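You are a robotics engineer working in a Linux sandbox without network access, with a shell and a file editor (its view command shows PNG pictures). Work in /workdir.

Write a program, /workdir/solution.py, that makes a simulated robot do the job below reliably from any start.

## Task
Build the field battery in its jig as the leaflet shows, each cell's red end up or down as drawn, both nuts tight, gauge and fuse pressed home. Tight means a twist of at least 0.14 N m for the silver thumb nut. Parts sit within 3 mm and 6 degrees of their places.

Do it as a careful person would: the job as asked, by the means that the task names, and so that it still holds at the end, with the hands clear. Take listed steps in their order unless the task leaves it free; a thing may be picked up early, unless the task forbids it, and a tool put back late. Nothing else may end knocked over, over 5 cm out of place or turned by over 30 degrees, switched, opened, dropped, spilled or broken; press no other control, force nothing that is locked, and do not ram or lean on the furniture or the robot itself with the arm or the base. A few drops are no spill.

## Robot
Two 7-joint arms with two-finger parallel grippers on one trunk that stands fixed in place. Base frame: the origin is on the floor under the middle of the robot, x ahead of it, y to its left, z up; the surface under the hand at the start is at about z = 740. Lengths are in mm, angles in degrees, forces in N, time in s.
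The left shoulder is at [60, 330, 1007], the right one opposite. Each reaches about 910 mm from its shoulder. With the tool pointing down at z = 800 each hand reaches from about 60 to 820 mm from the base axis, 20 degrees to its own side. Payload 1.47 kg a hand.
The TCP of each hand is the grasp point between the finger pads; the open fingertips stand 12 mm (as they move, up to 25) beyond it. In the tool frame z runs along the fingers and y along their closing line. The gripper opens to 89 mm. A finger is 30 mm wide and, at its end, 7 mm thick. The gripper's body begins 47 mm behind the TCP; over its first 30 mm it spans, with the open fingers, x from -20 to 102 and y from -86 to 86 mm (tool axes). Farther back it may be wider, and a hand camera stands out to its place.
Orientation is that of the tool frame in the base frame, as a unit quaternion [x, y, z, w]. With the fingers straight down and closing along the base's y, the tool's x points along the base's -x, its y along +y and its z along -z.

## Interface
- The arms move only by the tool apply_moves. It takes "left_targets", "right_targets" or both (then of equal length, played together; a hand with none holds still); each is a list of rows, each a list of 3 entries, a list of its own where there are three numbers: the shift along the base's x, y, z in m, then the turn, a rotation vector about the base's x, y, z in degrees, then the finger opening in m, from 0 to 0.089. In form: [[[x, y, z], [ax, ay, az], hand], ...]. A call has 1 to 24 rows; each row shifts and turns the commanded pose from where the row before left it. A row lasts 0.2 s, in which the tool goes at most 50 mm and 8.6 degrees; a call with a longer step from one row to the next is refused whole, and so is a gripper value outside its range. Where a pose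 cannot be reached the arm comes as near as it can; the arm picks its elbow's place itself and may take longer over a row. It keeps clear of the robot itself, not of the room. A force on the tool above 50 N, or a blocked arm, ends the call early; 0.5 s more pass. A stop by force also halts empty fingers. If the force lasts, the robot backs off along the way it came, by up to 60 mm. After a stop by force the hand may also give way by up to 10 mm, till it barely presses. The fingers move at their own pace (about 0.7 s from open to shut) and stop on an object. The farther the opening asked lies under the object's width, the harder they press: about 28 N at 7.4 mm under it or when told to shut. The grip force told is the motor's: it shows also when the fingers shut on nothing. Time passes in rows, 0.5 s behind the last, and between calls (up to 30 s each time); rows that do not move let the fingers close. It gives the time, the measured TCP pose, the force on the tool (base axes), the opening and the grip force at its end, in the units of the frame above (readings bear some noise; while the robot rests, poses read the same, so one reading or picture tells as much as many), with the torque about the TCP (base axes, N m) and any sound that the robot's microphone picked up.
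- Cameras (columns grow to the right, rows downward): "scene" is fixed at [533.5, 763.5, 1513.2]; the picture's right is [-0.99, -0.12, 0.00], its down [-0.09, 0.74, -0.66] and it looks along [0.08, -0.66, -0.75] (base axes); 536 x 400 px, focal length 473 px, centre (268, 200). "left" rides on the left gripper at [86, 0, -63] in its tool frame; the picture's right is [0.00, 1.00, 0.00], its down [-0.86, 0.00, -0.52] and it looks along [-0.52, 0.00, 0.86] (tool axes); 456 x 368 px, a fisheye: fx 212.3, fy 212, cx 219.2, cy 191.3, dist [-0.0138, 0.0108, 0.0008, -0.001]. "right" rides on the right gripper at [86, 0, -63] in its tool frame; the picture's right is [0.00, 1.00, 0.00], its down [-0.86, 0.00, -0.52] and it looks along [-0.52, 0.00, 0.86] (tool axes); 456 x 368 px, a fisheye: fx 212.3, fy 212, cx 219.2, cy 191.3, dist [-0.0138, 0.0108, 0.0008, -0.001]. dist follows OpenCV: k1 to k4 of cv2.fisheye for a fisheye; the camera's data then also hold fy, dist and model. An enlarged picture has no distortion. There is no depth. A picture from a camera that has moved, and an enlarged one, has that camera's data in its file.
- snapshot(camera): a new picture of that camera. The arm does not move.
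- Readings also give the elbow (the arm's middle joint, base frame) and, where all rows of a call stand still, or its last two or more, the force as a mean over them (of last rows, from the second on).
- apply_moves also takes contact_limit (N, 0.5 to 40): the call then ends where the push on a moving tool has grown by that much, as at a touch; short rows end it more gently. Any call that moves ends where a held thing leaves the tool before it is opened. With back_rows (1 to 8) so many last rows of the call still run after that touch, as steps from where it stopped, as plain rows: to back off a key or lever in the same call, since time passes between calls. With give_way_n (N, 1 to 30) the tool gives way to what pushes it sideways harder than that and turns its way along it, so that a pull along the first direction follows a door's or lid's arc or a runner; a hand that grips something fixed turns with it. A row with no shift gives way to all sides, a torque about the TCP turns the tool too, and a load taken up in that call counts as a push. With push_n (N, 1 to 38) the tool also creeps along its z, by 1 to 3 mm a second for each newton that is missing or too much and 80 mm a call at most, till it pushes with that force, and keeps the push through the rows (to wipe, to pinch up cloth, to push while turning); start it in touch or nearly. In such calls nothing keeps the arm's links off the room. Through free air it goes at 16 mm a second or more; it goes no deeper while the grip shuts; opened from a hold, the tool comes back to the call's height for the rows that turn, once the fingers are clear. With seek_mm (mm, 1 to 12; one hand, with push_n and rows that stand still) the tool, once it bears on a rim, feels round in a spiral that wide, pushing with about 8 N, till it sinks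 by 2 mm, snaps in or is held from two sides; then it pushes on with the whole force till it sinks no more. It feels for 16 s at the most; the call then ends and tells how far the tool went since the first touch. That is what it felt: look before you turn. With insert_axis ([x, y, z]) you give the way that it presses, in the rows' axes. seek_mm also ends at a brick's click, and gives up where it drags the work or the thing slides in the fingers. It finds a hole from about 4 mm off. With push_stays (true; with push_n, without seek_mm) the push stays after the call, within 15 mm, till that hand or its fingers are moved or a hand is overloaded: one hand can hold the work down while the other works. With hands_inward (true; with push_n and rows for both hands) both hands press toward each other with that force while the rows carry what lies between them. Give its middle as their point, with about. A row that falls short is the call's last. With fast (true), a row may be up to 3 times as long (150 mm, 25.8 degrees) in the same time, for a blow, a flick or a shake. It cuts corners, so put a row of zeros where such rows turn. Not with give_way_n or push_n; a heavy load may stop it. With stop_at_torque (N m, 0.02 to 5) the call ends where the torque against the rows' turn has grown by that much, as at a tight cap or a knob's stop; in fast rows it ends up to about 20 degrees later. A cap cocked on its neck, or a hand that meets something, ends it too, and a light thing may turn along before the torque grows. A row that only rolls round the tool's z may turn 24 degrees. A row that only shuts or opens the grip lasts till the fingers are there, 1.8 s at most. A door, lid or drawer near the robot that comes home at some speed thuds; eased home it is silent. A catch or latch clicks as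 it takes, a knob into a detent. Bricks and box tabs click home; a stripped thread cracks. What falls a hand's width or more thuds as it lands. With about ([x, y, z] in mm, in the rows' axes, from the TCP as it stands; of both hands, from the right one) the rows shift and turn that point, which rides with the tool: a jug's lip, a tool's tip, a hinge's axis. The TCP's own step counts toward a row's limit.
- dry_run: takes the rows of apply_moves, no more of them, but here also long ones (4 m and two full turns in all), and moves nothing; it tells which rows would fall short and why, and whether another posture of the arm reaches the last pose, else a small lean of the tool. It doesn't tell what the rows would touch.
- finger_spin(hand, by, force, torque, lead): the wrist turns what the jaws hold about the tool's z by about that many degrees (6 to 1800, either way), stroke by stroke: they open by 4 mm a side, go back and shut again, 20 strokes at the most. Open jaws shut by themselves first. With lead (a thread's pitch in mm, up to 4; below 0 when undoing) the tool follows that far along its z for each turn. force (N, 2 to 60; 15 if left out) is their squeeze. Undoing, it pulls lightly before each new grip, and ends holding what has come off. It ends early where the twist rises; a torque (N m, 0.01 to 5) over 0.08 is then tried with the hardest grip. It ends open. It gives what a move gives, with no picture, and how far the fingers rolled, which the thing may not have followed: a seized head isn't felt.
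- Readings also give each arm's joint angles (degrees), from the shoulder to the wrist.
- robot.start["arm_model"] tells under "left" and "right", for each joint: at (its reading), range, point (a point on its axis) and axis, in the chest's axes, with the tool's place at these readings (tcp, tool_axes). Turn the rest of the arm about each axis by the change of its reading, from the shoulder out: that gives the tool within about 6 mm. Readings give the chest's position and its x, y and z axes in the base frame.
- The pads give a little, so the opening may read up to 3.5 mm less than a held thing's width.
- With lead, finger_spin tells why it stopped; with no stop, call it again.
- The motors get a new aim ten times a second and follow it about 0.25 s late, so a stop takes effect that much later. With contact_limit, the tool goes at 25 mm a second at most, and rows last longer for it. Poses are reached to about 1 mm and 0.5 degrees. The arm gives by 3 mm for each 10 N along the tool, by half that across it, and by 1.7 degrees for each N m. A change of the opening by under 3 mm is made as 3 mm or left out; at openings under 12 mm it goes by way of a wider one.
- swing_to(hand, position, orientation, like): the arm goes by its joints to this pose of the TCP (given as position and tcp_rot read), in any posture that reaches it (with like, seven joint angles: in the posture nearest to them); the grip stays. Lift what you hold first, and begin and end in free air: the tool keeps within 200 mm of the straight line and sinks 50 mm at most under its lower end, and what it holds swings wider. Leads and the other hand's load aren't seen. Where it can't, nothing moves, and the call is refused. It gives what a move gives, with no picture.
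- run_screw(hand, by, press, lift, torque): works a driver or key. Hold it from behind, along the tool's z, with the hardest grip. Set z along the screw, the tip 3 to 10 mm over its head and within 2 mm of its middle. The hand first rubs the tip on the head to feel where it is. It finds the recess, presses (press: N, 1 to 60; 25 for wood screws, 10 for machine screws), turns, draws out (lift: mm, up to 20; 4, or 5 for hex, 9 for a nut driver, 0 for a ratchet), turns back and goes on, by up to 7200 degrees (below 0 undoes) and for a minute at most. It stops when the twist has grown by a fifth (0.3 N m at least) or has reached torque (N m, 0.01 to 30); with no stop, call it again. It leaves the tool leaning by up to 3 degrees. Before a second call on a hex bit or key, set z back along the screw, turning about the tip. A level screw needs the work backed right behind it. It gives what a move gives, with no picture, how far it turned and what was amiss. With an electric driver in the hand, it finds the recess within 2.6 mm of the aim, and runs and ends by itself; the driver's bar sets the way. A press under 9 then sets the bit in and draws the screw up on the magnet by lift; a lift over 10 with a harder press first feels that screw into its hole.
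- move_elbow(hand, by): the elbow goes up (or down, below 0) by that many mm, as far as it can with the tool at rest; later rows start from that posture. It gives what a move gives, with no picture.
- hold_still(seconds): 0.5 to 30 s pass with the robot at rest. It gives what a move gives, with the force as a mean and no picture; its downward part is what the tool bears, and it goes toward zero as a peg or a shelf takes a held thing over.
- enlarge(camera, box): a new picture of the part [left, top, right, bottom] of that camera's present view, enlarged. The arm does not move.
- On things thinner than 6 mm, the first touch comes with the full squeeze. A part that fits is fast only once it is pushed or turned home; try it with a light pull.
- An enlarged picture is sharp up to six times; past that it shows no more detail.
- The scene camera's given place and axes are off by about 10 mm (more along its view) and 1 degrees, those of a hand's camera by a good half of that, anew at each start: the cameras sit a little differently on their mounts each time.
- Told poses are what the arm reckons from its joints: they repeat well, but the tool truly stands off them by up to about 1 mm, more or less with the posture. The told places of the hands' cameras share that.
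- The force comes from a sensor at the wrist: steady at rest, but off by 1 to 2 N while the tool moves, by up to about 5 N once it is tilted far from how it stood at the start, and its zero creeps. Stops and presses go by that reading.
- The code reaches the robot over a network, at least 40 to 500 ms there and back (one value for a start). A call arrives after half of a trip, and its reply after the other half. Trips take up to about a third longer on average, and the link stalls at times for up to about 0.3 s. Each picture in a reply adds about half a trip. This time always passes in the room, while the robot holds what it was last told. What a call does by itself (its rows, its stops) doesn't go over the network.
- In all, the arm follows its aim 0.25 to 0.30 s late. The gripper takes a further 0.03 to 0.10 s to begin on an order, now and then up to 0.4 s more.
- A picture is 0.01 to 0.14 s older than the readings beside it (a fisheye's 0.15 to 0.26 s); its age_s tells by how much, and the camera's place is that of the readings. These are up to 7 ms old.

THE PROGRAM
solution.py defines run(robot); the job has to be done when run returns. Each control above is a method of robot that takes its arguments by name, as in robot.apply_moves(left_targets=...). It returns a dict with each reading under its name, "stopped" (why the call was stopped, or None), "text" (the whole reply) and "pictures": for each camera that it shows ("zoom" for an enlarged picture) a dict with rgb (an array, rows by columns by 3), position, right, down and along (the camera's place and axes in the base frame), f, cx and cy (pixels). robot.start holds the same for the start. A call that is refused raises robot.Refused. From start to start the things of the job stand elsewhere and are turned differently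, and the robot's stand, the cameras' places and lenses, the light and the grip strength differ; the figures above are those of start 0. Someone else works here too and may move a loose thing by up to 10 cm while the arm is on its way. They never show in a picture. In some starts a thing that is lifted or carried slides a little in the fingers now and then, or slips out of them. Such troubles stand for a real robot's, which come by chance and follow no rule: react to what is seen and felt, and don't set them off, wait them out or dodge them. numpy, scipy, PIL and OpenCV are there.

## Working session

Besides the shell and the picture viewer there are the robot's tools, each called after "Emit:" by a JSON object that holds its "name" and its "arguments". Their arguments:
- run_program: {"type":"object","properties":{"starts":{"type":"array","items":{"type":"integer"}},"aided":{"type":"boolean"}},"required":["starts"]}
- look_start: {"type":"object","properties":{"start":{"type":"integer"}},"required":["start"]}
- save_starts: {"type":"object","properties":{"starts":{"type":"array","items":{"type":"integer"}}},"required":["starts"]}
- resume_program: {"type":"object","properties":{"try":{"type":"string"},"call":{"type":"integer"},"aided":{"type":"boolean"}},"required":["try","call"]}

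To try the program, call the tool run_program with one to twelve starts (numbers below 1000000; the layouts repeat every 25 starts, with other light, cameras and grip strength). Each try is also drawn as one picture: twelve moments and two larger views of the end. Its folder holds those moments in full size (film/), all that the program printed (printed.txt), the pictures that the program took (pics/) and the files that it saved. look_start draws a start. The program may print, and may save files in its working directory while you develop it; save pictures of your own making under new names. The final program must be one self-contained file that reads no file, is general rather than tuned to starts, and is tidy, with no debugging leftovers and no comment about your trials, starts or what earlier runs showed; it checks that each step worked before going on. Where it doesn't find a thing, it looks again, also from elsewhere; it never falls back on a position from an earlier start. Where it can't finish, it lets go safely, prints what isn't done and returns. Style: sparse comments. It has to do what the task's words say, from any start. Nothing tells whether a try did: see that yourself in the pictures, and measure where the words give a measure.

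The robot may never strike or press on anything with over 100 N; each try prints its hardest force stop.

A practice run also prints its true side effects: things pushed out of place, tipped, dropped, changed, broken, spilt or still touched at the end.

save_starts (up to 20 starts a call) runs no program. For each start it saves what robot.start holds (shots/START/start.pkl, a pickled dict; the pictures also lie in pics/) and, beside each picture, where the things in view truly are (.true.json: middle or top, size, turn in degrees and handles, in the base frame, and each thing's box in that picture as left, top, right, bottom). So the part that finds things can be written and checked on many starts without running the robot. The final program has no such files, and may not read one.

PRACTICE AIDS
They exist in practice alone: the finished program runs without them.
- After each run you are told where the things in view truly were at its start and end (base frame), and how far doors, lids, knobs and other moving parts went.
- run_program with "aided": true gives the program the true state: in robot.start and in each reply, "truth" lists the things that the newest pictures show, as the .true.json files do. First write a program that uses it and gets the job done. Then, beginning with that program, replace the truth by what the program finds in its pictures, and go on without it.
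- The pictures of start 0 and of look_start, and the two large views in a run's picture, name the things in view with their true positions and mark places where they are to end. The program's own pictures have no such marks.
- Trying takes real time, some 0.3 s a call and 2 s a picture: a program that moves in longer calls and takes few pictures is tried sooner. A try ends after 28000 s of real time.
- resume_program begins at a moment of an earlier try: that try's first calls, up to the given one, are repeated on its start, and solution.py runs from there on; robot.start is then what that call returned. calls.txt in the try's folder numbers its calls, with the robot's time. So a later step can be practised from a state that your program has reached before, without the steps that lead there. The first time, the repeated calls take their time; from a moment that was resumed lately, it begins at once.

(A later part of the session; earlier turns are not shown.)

```bash
cd /workdir && cat src/f_plan.py; cat dev.py ds.py sub.py mk.sh
```

```text
# ---------------------------------------------------------------- planning grasps

TRAVEL = TABLE + 128
PAD = grid((-15.5, 16), (0, 1), 0, 1.0) + np.arange(-30, 0.1)[:, None] * Z
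NEVER = float("inf")


def hand(pose, opening):
    return Thing(hand_kind(round(opening)), pose)


def stands_round(thing):
    return thing.kind.turns > 2 and abs(thing.pose.R[2, 2]) > 0.7


class Grasp:
    """`hold` is the tool's pose in the part's axes."""

    def __init__(self, hold, width, cost):
        self.hold, self.width, self.cost = hold, width, cost


def grasps(thing):
    """Ways to pinch the thing as it lies, with the tool leaning about the fingers' closing line."""
    kind, pose, found = thing.kind, thing.pose, []
    up = int(abs(pose.R[2]).argmax())
    height, level = kind.size[up], [i for i in range(3) if i != up]
    depths = {min(height - 1.0, d) for d in (28, 21, 15, 11, 8)}
    offsets = (0, -9, 9, -12, 12, -15, 15, -18, 18) if up != 2 else (0,)
    for i, j in [level] if stands_round(thing) else [level, level[::-1]]:
        width = kind.size[i]
        for side in () if width > 62 else (90,) if stands_round(thing) else (90, -90):
            yaw = azimuth(pose.R[:, i]) + side
            ahead = rot([0, 0, yaw]) @ X
            for tilt in range(-30, 71, 10):
                R = tool([0, 0, 0], yaw, tilt).R
                pad = (PAD.reshape(-1, 3) + Z * tip_depth(width)) @ R.T
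                low = pad[:, 2].min()
                for depth in depths:
                    along = pad[pad[:, 2] < low + depth] @ ahead
                    for offset in offsets:
                        touch = along[abs(along - along.mean() + offset) < kind.size[j] / 2]
                        if len(touch) > 24:
                            p = thing.middle + ahead * (offset - along.mean()) + Z * (height / 2 - depth - low)
                            cost = 0.04 * abs(tilt) + 0.03 * abs(offset) + 25 / np.sqrt(len(touch)) + 0.5 * (tilt < 0)
                            found.append(Grasp(pose.inv @ Pose(p, R), width, cost))
    return found


def raised(pose, part=None):
    """The pose straight above at which the hand, and the part it holds, clear the whole bench."""
    bottom = min(hand(pose, 20).bottom, NEVER if part is None else part.bottom)
    return pose.shifted(Z * max(25.0, TRAVEL - bottom))


class Station:
    """A place where a part is picked up or put down, and what stands round it."""

    def __init__(self, thing, others, likenesses, spare):
        self.thing, self.spare = thing, spare
        self.poses = [thing.pose @ turn for turn in likenesses]
        cloud = np.concatenate([other.cloud for other in others])
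        self.cloud = cloud[np.linalg.norm(cloud - thing.middle, axis=1) < 330]
        self.bottom = thing.bottom

    def strain(self, arm, pose):
        if pose.R[2, 2] > 0.02 or arm.stretch(pose) > REACH or (pose @ CAMERA.p)[2] < self.thing.middle[2] + 40:
            return NEVER
        top = pose.shifted(Z * (TRAVEL - self.bottom))
        stretch, twist = max(arm.stretch(pose), arm.stretch(top)), arm.attitude(pose)[1]
        if stretch > REACH or arm.stretch(pose) < 260 or abs(twist) > 155:
            return NEVER
        return 0.05 * max(0.0, stretch - 600) + (twist / 100) ** 2

    def crowding(self, pose, width):
        """What the nearness of other things costs, and the opening that goes with it."""
        floor = hand(pose, width).bottom - TABLE
        best = (NEVER, width)
        for spare, cost in zip(self.spare, (0, 0.7, 1.4)) if floor > 0.3 else ():
            opening = min(OPEN, width + 2 * spare)
            gap = hand(pose, width).gap(self.cloud, 10)
            for lift in (0, 20, 45):
                gap = min(gap, hand(pose.shifted(Z * lift), opening).gap(self.cloud, 10)) if gap > 0.4 else 0
            if gap > 0.4:
                best = min(best, (cost + 5 / gap - 0.5, opening))
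            if gap > 6:
                break
        return best

    def options(self, arm, grasp):
        options = [(self.strain(arm, pose @ grasp.hold), k) for k, pose in enumerate(self.poses)]
        return sorted(option for option in options if option[0] < NEVER)

    def best(self, arm, grasp, options, limit):
        """The cheapest Stop for this grasp, if one costs less than the limit."""
        best = None
        for strain, k in options:
            if strain >= limit:
                break
            pose = self.poses[k] @ grasp.hold
            cost, opening = self.crowding(pose, grasp.width)
            if strain + cost < limit and arm.posture(pose) is not None:
                best, limit = Stop(self.poses[k], opening, strain + cost), strain + cost
        return best


class Stop:
    """The part's pose at a station, in the turn that suits the hand, and how far the fingers open there."""

    def __init__(self, part, opening, cost):
        self.part, self.opening, self.cost = part, opening, cost


class Plan:
    def __init__(self, arm, grasp, stops):
        self.arm, self.grasp, self.stops = arm, grasp, stops
        self.cost = grasp.cost + sum(stop.cost for stop in stops)


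def cheapest(arms, holds, stations, limit=30.0):
    """The best arm and grasp that serve all the stations."""
    ranked = []
    for arm in arms:
        for grasp in holds:
            options = []
            for station in stations:
                if all(options):
                    options.append(station.options(arm, grasp))
            if all(options):
                ranked.append((grasp.cost + sum(o[0][0] for o in options), arm, grasp, options))
    best = None
    for least, arm, grasp, options in sorted(ranked, key=lambda r: r[0]):
        if least >= limit:
            break
        stops, slack = [], limit - least
        for station, choice in zip(stations, options):
            stop = station.best(arm, grasp, choice, slack + choice[0][0])
            if stop is None:
                break
            stops.append(stop)
            slack -= stop.cost - choice[0][0]
        else:
            best = Plan(arm, grasp, stops)
            limit = best.cost
    return best


def pick_station(thing, others):
    return Station(thing, others, thing.kind.likenesses() if stands_round(thing) else [Pose()], (8, 5, 3))


def place_station(thing, others):
    return Station(thing, others, thing.kind.likenesses(), (4, 2.2))


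def meeting(giver, hold_a, taker, hold_b, point):
    """A pose of a cell in mid-air, and the taker's hold on it, that both hands reach without touching."""
    def ranked(arm, poses):
        costs = [(0.02 * norm(arm.attitude(p)[0]) + (arm.attitude(p)[1] / 90) ** 2 + 0.05 * max(0, arm.stretch(p) - 590), k)
                 for k, p in enumerate(poses) if arm.within_reach(p) and arm.stretch(p) > 300 and p.R[2, 2] < 0.2]
        return sorted(costs)[:6]

    found, turns = [], CELL.likenesses()
    toward_giver = np.sign((hold_a.p - CELL.middle)[2])
    for swing in (-30, -15, 0, 15, 30):
        for pitch in (-20, 0, 20):
            R = rot([0, 0, giver.sign * toward_giver * 90 + swing]) @ rot([0, 90 + pitch, 0])
            poses = [Pose(point - R @ CELL.middle, R) @ turn for turn in turns]
            for cost_a, a in ranked(giver, [p @ hold_a for p in poses]):
                for cost_b, b in ranked(taker, [p @ hold_b for p in poses]):
                    found.append((cost_a + cost_b, poses[a], poses[b]))
    for _, a, b in sorted(found, key=lambda f: f[0])[:200]:
        giving, taking = hand(a @ hold_a, 34), hand(b @ hold_b, 34)
        if taking.gap(giving.cloud) > 7 and all(arm.posture(h.pose) is not None for arm, h in ((giver, giving), (taker, taking))):
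            return a, b
    return None
import glob,pickle,sys,os,json,time
for f in sorted(glob.glob('/workdir/src/*.py')): exec(compile(open(f).read(),f,'exec'))
from mont import mont,save,load
np.set_printoptions(precision=2,suppress=True,linewidth=200)
def rundir(n,s=''): return glob.glob(f'/workdir/runs/{n:03d}*{s}')[0] if s=='' else f'/workdir/runs/{n:03d}_start{s}'
def getlog(n,s=''): return pickle.load(open(rundir(n,s)+'/log.pkl','rb'))
def draw(view,things,scale=2,covers=(),gamma=1,label=None):
    im=cv2.resize((255*(view.rgb/255.)**gamma).astype(np.uint8),None,fx=scale,fy=scale,interpolation=cv2.INTER_CUBIC)
    for t in things:
        P,uv,n=visible_edges(view,t,covers)
        for u in uv: cv2.circle(im,tuple(np.round(((u+.5)*scale-.5)*8).astype(int)),5,(0,255,255),-1,cv2.LINE_AA,3)
    if label: cv2.putText(im,label,(3,14),0,.5,(255,255,0),1)
    return im
def ortho(view,pose,xr,yr,res=0.25):
    xs=np.arange(xr[0],xr[1],res); ys=np.arange(yr[1],yr[0],-res)
    G=np.stack(np.meshgrid(xs,ys),-1); G=np.concatenate([G,0*G[...,:1]],-1)
    return cv2.remap(view.rgb,view.project(pose@G).astype(np.float32),None,cv2.INTER_CUBIC)
from dev import *
DS={int(d.split('start')[1]):d for d in glob.glob('/workdir/runs/009_*')+glob.glob('/workdir/runs/010_*')}
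def ds(s): return pickle.load(open(DS[s]+'/log.pkl','rb'))

def tcp(l):
    st=l['state']; h=l['side']; return Pose(st[h+'_position'],Rotation.from_quat(st[h+'_tcp_rot']).as_matrix())
def truth(s):
    T={}
    for c in ['scene','left','right']:
        for t in json.load(open(f'/workdir/shots/{s%25}/pics/000_{c}.true.json'))['things']: T[(t['name'],tuple(t['centre']))]=t
    return list(T.values())
JT={1:(585.5,414.3,-57.7),2:(707,-21),4:(707,-21),6:(657,-121),7:(657,-171),8:(707,-71),11:(707,-121),12:(657,-121),15:(707,-21),17:(707,29),19:(657,-171),20:(707,-21),21:(707,-21),22:(657,-171),23:(707,-21)}
def cal(s):
    f=f'/workdir/v/cal{s}.pk'; L=ds(s); J=flat(*JT[s][:2],740,(JT[s]+(-102.7,))[2])
    M=pickle.load(open(f,'rb')) if os.path.exists(f) else None
    if M is None:
        M={}
        for side,ix in(('left',(2,3,4)),('right',(8,9,10))):
            m=np.zeros(6); V=[mk(L[i],m) for i in ix]; v=V[1]
            t=Thing(JS,spot_jig(v,J.p,170,1.5)[1],range(6)); settle([v],[t],reaches=(8,6,4,3,2,2))
            c=v.told.inv@J@t.pose.inv@v.told; m[:]=np.r_[c.p,rotvec(c.R)]
            t=Thing(JS,J); settle(V,[t],[m],(6,4,3,2,2,2)); M[side]=m; M[side+'J']=(t.pose.p,t.pose.yaw)
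            a=min(agreement(v,JS,t.pose)[0] for v in V); assert a>.8,(s,side,a)
        pickle.dump(M,open(f,'wb'))
    return [mk(l,M[l['side']]) for l in L],J

def mk(l,m):
    p=l['pic']; return View(p,Pose(p['position'],Rotation.from_matrix(np.array([p['right'],p['down'],p['along']]).T).as_matrix()),m,[Thing(hand_kind(89,False),tcp(l))])
A,B,P,D,E,F,G='src/a_geom.py src/b_view.py src/c_parts.py src/d_arm.py src/e_find.py src/f_plan.py src/g_job.py'.split()
def sub(f,a,b):
    s=open(f).read(); assert s.count(a)==1,(f,s.count(a),a); open(f,'w').write(s.replace(a,b))
def cut(f,a,b,new):
    "replace from the start of a up to the start of b"
    s=open(f).read(); i=s.index(a); j=s.index(b,i+1) if b else len(s); open(f,'w').write(s[:i]+new+s[j:])
#!/bin/bash
cd /workdir; cat src/*.py "$@" > solution.py
```

View /workdir/start0/pics/000_scene.png

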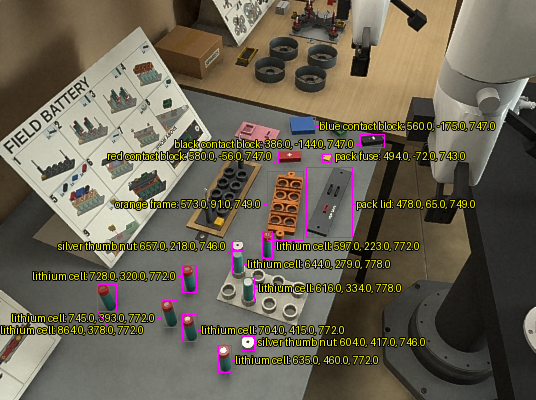

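```bash
cd /workdir && ls; ls runs; cat t10.py both.sh t12.py; cat hook.py probe.py show.py mont.py; ls runs/009_start1 | head -30
```

```text
both.sh
dev.py
ds.py
hook.py
lib0.py
mk.sh
mont.py
pics
probe.py
runs
shots
show.py
solution.py
src
start0
sub.py
t1.py
t10.py
t11.py
t12.py
t2.py
t3.py
t4.py
t5.py
t6.py
t7.py
t8.py
t9.py
tab.py
v
002_start1
004_start0
005_start0
006_start0
007_start0
008_start0
009_start1
009_start23
009_start8
010_start11
010_start12
010_start15
010_start17
010_start19
010_start2
010_start20
010_start21
010_start22
010_start4
010_start6
010_start7
from ds import *
NAMES={'lithium cell':CELL,'orange frame':FRAME,'red contact block':RED,'blue contact block':BLUE,'black contact block':BLACK,'pack lid':LID,'silver thumb nut':NUT,'pack fuse':FUSE}
for s in map(int,sys.argv[1:]):
    V,J=cal(s); T=truth(s); t0=time.time()
    for v in V: take_grey(v,J)
    lf=spot_leaflet([V[i] for i in(0,1,5,11)],J); jig=Thing(JIG,J); q=J.inv@lf.pose
    out=f'{s}'
    views=[V[i] for i in(0,1,3,5,6,7,9,11,12,13)]; taken=[jig]; worst={}
    for k,n in COUNTS.items():
        th=find(views,k,(J,*BENCH),[lf,jig],n+1,taken); taken+=th[:n]
        tt=[t for t in T if NAMES[t['name']] is k]
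        for i,t in enumerate(th):
            e=min([np.r_[t.middle-u['centre'],abs(between(t.pose.R[:,2],Z)-u['tilt'])] for u in tt],key=norm) if tt else np.zeros(4)
            if k is LID: e[2]+=4.5
            if i<n and norm(e)>6.5: out+=f' [BAD {k.name} {(J.inv@t.middle).round()[:2]} e{norm(e):.0f} {t.dbg}]'
        out+=f' {k.name[:3]}{th[n-1].dbg[0] if len(th)>=n else "MISSING"}'+(f'>{th[n].dbg[0]}' if len(th)>n else '')
    print(out.replace(', ',','),flush=True)
#!/bin/bash
export OMP_NUM_THREADS=1 OPENBLAS_NUM_THREADS=1
(python $1 1 2 4 6 7 8 11 > v/a.txt 2>&1 &  python $1 12 15 17 19 20 21 22 23 > v/b.txt 2>&1; wait); cat v/a.txt v/b.txt
from ds import *
NAMES={'lithium cell':CELL,'orange frame':FRAME,'red contact block':RED,'blue contact block':BLUE,'black contact block':BLACK,'pack lid':LID,'silver thumb nut':NUT,'pack fuse':FUSE}
def things_of(T):
    out=[]
    for t in T:
        k=NAMES[t['name']]; rest=UPRIGHT if t['tilt']<30 else OVERTURNED if t['tilt']>150 else ON_SIDE if k is FUSE else ON_END
        out.append(Thing(k,k.resting(rest,*t['centre'][:2],t['yaw'],t['foot_top_z'][0])))
    return out
def desc(p):
    if p is None: return 'NONE'
    P=[s.part@p.grasp.hold for s in p.stops]
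    return f"{p.arm.side[0]}{p.cost:.1f}:"+'>'.join(f"t{norm(p.arm.attitude(q)[0]):.0f}w{p.arm.attitude(q)[1]:.0f}o{s.opening-p.grasp.width:.0f}" for q,s in zip(P,p.stops))
if __name__=='__main__':
  for s in map(int,sys.argv[1:]):
    class R: start=load(s)
    arms=[Arm(Link(R),x) for x in('left','right')]; J=flat(*JT[s][:2],740,(JT[s]+(-102.7,))[2])
    loose=things_of(truth(s)); fixed=[Thing(JIG,J),Thing(LEAFLET,J@Pose([10,132,0],rot([-30,0,0])))]
    seats=[(CELL,flat(x,y,8)) for x,y in CUPS[0:2]+CUPS[4:6]]+[(CELL,Pose([x,y,73],OVERTURNED)) for x,y in CUPS[2:4]+CUPS[6:8]]
    seats+=[(FRAME,flat(0,0,60)),(RED,flat(-54,0,73)),(BLUE,flat(0,0,73)),(BLACK,flat(54,0,73)),(LID,flat(0,0,87)),(NUT,flat(-86,0,96)),(NUT,flat(86,0,96)),(FUSE,flat(-36,0,97))]
    out=f'{s}'; t0=time.time()
    for k,seat in seats:
        goal=Thing(k,J@seat); c=[t for t in loose if t.kind is k]; c.sort(key=lambda t:(-round(t.pose.R[2,2]*goal.pose.R[2,2]),norm(t.middle-J.p))); t=c[0]; loose.remove(t)
        a,b=pick_station(t,fixed+loose),place_station(goal,fixed+loose)
        p=cheapest(arms,grasps(t),[a,b])
        out+=f' {k.name[:4]} '+desc(p)
        if p is None:
            p=cheapest(arms,grasps(t),[a]); q=cheapest(arms,grasps(goal),[b]); out+=f'({desc(p)}|{desc(q)})'
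        fixed.append(goal)
    print(out,round(time.time()-t0))

import pickle as _pk, time as _time
LOG=[]; TAG=['']
_vi=View.__init__
def _vinit(self,pic,mount,hand=None,opening=89.0):
    _vi(self,pic,mount,hand,opening); self.pic=pic
View.__init__=_vinit
def keep(tag,v,**k):
    LOG.append(dict(tag=tag,pic=v.pic,side=v.hand.side if v.hand else None,opening=v.opening,mount=v.mount.copy(),state={a:b for a,b in v.hand.link.state.items() if a not in('pictures','arm_model')} if v.hand else None,**k)); return v
def dump(): _pk.dump(LOG,open('log.pkl','wb'))
def run(robot):
    link=Link(robot); arms=[Arm(link,'left'),Arm(link,'right')]; t0=_time.time()
    T=[t for t in robot.start['truth'] if t['name']=='orange frame'][0]
    lid=[t for t in robot.start['truth'] if t['name']=='pack lid'][0]
    home={a:tool([420,a.sign*300+30,1080],0,31) for a in arms}
    for a in arms[::-1]: a.swing(home[a])
    link.call('hold_still',seconds=0.5)
    for a in arms: keep('home',a.snapshot(),truth=robot.start['truth'])
    F=np.array(T['centre']); n=rot([0,0,lid['yaw']])@Y; mid=F+n*60
    for a in arms:
        d=mid-a.shoulder; az=azimuth(d)
        for tilt in range(10,70,5):
            base=tool(mid,az,tilt)@Pose([0,0,-200])
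            if a.stretch(base)<600: break
        for roll in (-100,0,100):
            P=base@Pose(R=rot([0,0,roll])); r=a.swing(P); link.call('hold_still',seconds=0.5)
            print(a.side,tilt,roll,a.posture(P).round(),a.reading('joint angles'))
            keep('cal',a.zoom(flat(*mid,lid['yaw'])@[[i*115,j*105,0] for i in(-1,1) for j in(-1,1)],0))
        side=rot([0,0,lid['yaw']])@X*(-a.sign)
        c=mid+side*240; az=azimuth(c-a.shoulder)
        for tilt in range(25,70,5):
            base=tool(c+[0,0,330],az,tilt).shifted(-rot([0,0,az])@X*(tilt-5)*4)
            if a.stretch(base)<600: break
        a.swing(base); link.call('hold_still',seconds=0.5)
        keep('wide',a.snapshot())
        for j in(-1,1): keep('survey',a.zoom(flat(*(c+n*j*130),lid['yaw'])@[[i*170,k*150,0] for i in(-1,1) for k in(-1,1)],0))
        a.swing(home[a])
    dump(); print(_time.time()-t0)
import sys,glob
from mont import *
d=sorted(glob.glob('runs/*'))[-1] if len(sys.argv)<2 or sys.argv[1]=='-' else glob.glob(f'runs/{sys.argv[1]}*')[0]
fs=[f for f in sorted(glob.glob(d+'/pics/*.png')) if '/000_' not in f]
a=int(sys.argv[2]) if len(sys.argv)>2 else 0; b=int(sys.argv[3]) if len(sys.argv)>3 else a+16
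ims=[]
for f in fs[a:b]:
    im=cv2.imread(f)[...,::-1].copy(); cv2.putText(im,f.split('/')[-1][:-4],(3,14),0,0.5,(255,255,0),1); ims.append(im)
print(d,len(fs))
save('v/z.png',mont(ims,int(sys.argv[4]) if len(sys.argv)>4 else 4))
import pickle, numpy as np, cv2, sys
def load(s): return pickle.load(open(f'shots/{s}/start.pkl','rb'))
def mont(ims, cols):
    h=max(i.shape[0] for i in ims); w=max(i.shape[1] for i in ims)
    rows=(len(ims)+cols-1)//cols
    M=np.zeros((rows*h,cols*w,3),np.uint8)
    for k,i in enumerate(ims):
        M[(k//cols)*h:(k//cols)*h+i.shape[0],(k%cols)*w:(k%cols)*w+i.shape[1]]=i
    return M
def save(n,rgb): cv2.imwrite(n,rgb[...,::-1])
if __name__=='__main__':
    for g,ss in enumerate([range(0,9),range(9,18),range(18,25)]):
        ims=[]
        for s in ss:
            im=load(s)['scene']['rgb'].copy() if 'scene' in load(s) else load(s)['pictures']['scene']['rgb'].copy()
            cv2.putText(im,str(s),(5,25),0,0.9,(255,255,0),2); ims.append(im)
        save(f'v/scene{g}.png',mont(ims,3))
calls.txt
film
film.png
log.pkl
pics
printed.txt
solution.py
```

```bash
cd /workdir && python show.py 010_start20 0 12 4 && ./both.sh t10.py
```

```text
runs/010_start20 14
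1 fra1.46 lid2.38>1.43 blu2.46 red2.33>1.05 gau1.63>0.53 fus2.44 [BAD cell [-190.  -96.] e14 (1.15,0.71,0.16,0.55)] cel1.15>1.12 bla2.27>1.59 nut1.88>1.37
2 fra1.58 lid2.42>1.29 blu2.44 red1.82>0.94 gau2.14>0.69 fus2.38 [BAD cell [-228. -148.] e7 (1.01,0.72,0.11,0.37)] cel1.01>0.86 bla2.24>1.31 nut1.88>1.27
4 fra1.63 lid2.36>1.23 blu2.47 red2.04>0.75 gau1.59>0.52 fus2.01 cel1.1>0.76 bla2.28>1.61 nut1.73>1.2
6 fra1.57 lid2.41>1.26 blu2.45 red2.28>0.79 gau2.07>0.65 fus2.2 cel1.03>0.96 bla2.18>1.64 nut1.91>1.31
7 fra1.69 lid2.31>1.37 blu2.47 red2.32>0.84 gau1.6>0.44 fus2.24 cel1.2>0.83 bla2.31>1.45 nut2.03>1.41
8 fra1.59 lid2.4>1.33 blu2.48 red2.21>1.04 gau2.13>1.05 fus1.37 cel1.16>0.92 bla2.33>1.51 nut2.0>1.31
11 fra1.67 lid2.38>1.66 blu2.41 red2.3>0.86 gau2.05 fus2.37 [BAD cell [-178. -105.] e7 (1.22,0.68,0.41,0.27)] cel1.22>1.01 bla2.3>1.44 nut1.79>1.31
12 fra1.7 lid2.21>1.29 blu2.29 red2.29>0.92 gau2.09>0.59 fus2.39 [BAD cell [-450. -196.] e195 (1.09,0.82,0.1,0.33)] cel1.09>1.06 bla2.2>1.7 nut2.0>1.36
15 fra1.6 lid2.36>1.32 blu2.46 red2.26>0.95 gau2.01 fus2.36 cel1.05>0.8 [BAD black block [-208.  215.] e510 (1.75,0.5,0.9,0.68)] bla1.75>1.64 nut2.01>1.33
17 fra1.57 lid2.15>1.52 blu2.47 red2.29>0.85 gau2.18>0.6 fus2.34 [BAD cell [-248.  -66.] e7 (1.08,0.61,0.3,0.33)] cel1.08>0.89 bla2.21>1.61 nut1.88>1.33
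19 fra1.57 lid2.39>1.19 blu2.42 red2.24>0.85 gau1.84>0.54 fus1.99 cel1.08>0.86 bla1.99>1.5 nut1.91>1.39
20 fra1.61 lid2.43>1.34 blu2.48 red2.27>0.98 gau2.13>0.49 fus2.06 cel1.14>1.07 bla2.27>1.4 nut2.02>1.33
21 fra1.64 lid2.35>1.41 blu2.41 red2.1>0.98 gau2.13>0.85 fus2.37 cel1.18>1.01 bla2.28>1.61 nut1.9>1.39
22 fra1.68 lid2.33>1.32 blu2.47 red2.32>1.0 gau2.04>0.57 fus1.36 cel1.1>0.91 bla2.28>1.47 nut1.91>1.27
23 fra1.69 lid2.31>1.52 blu2.32 red2.3>0.75 gau2.04>0.59 fus2.25>0.84 cel1.21>0.86 bla1.89>1.57 nut1.92>1.26
```

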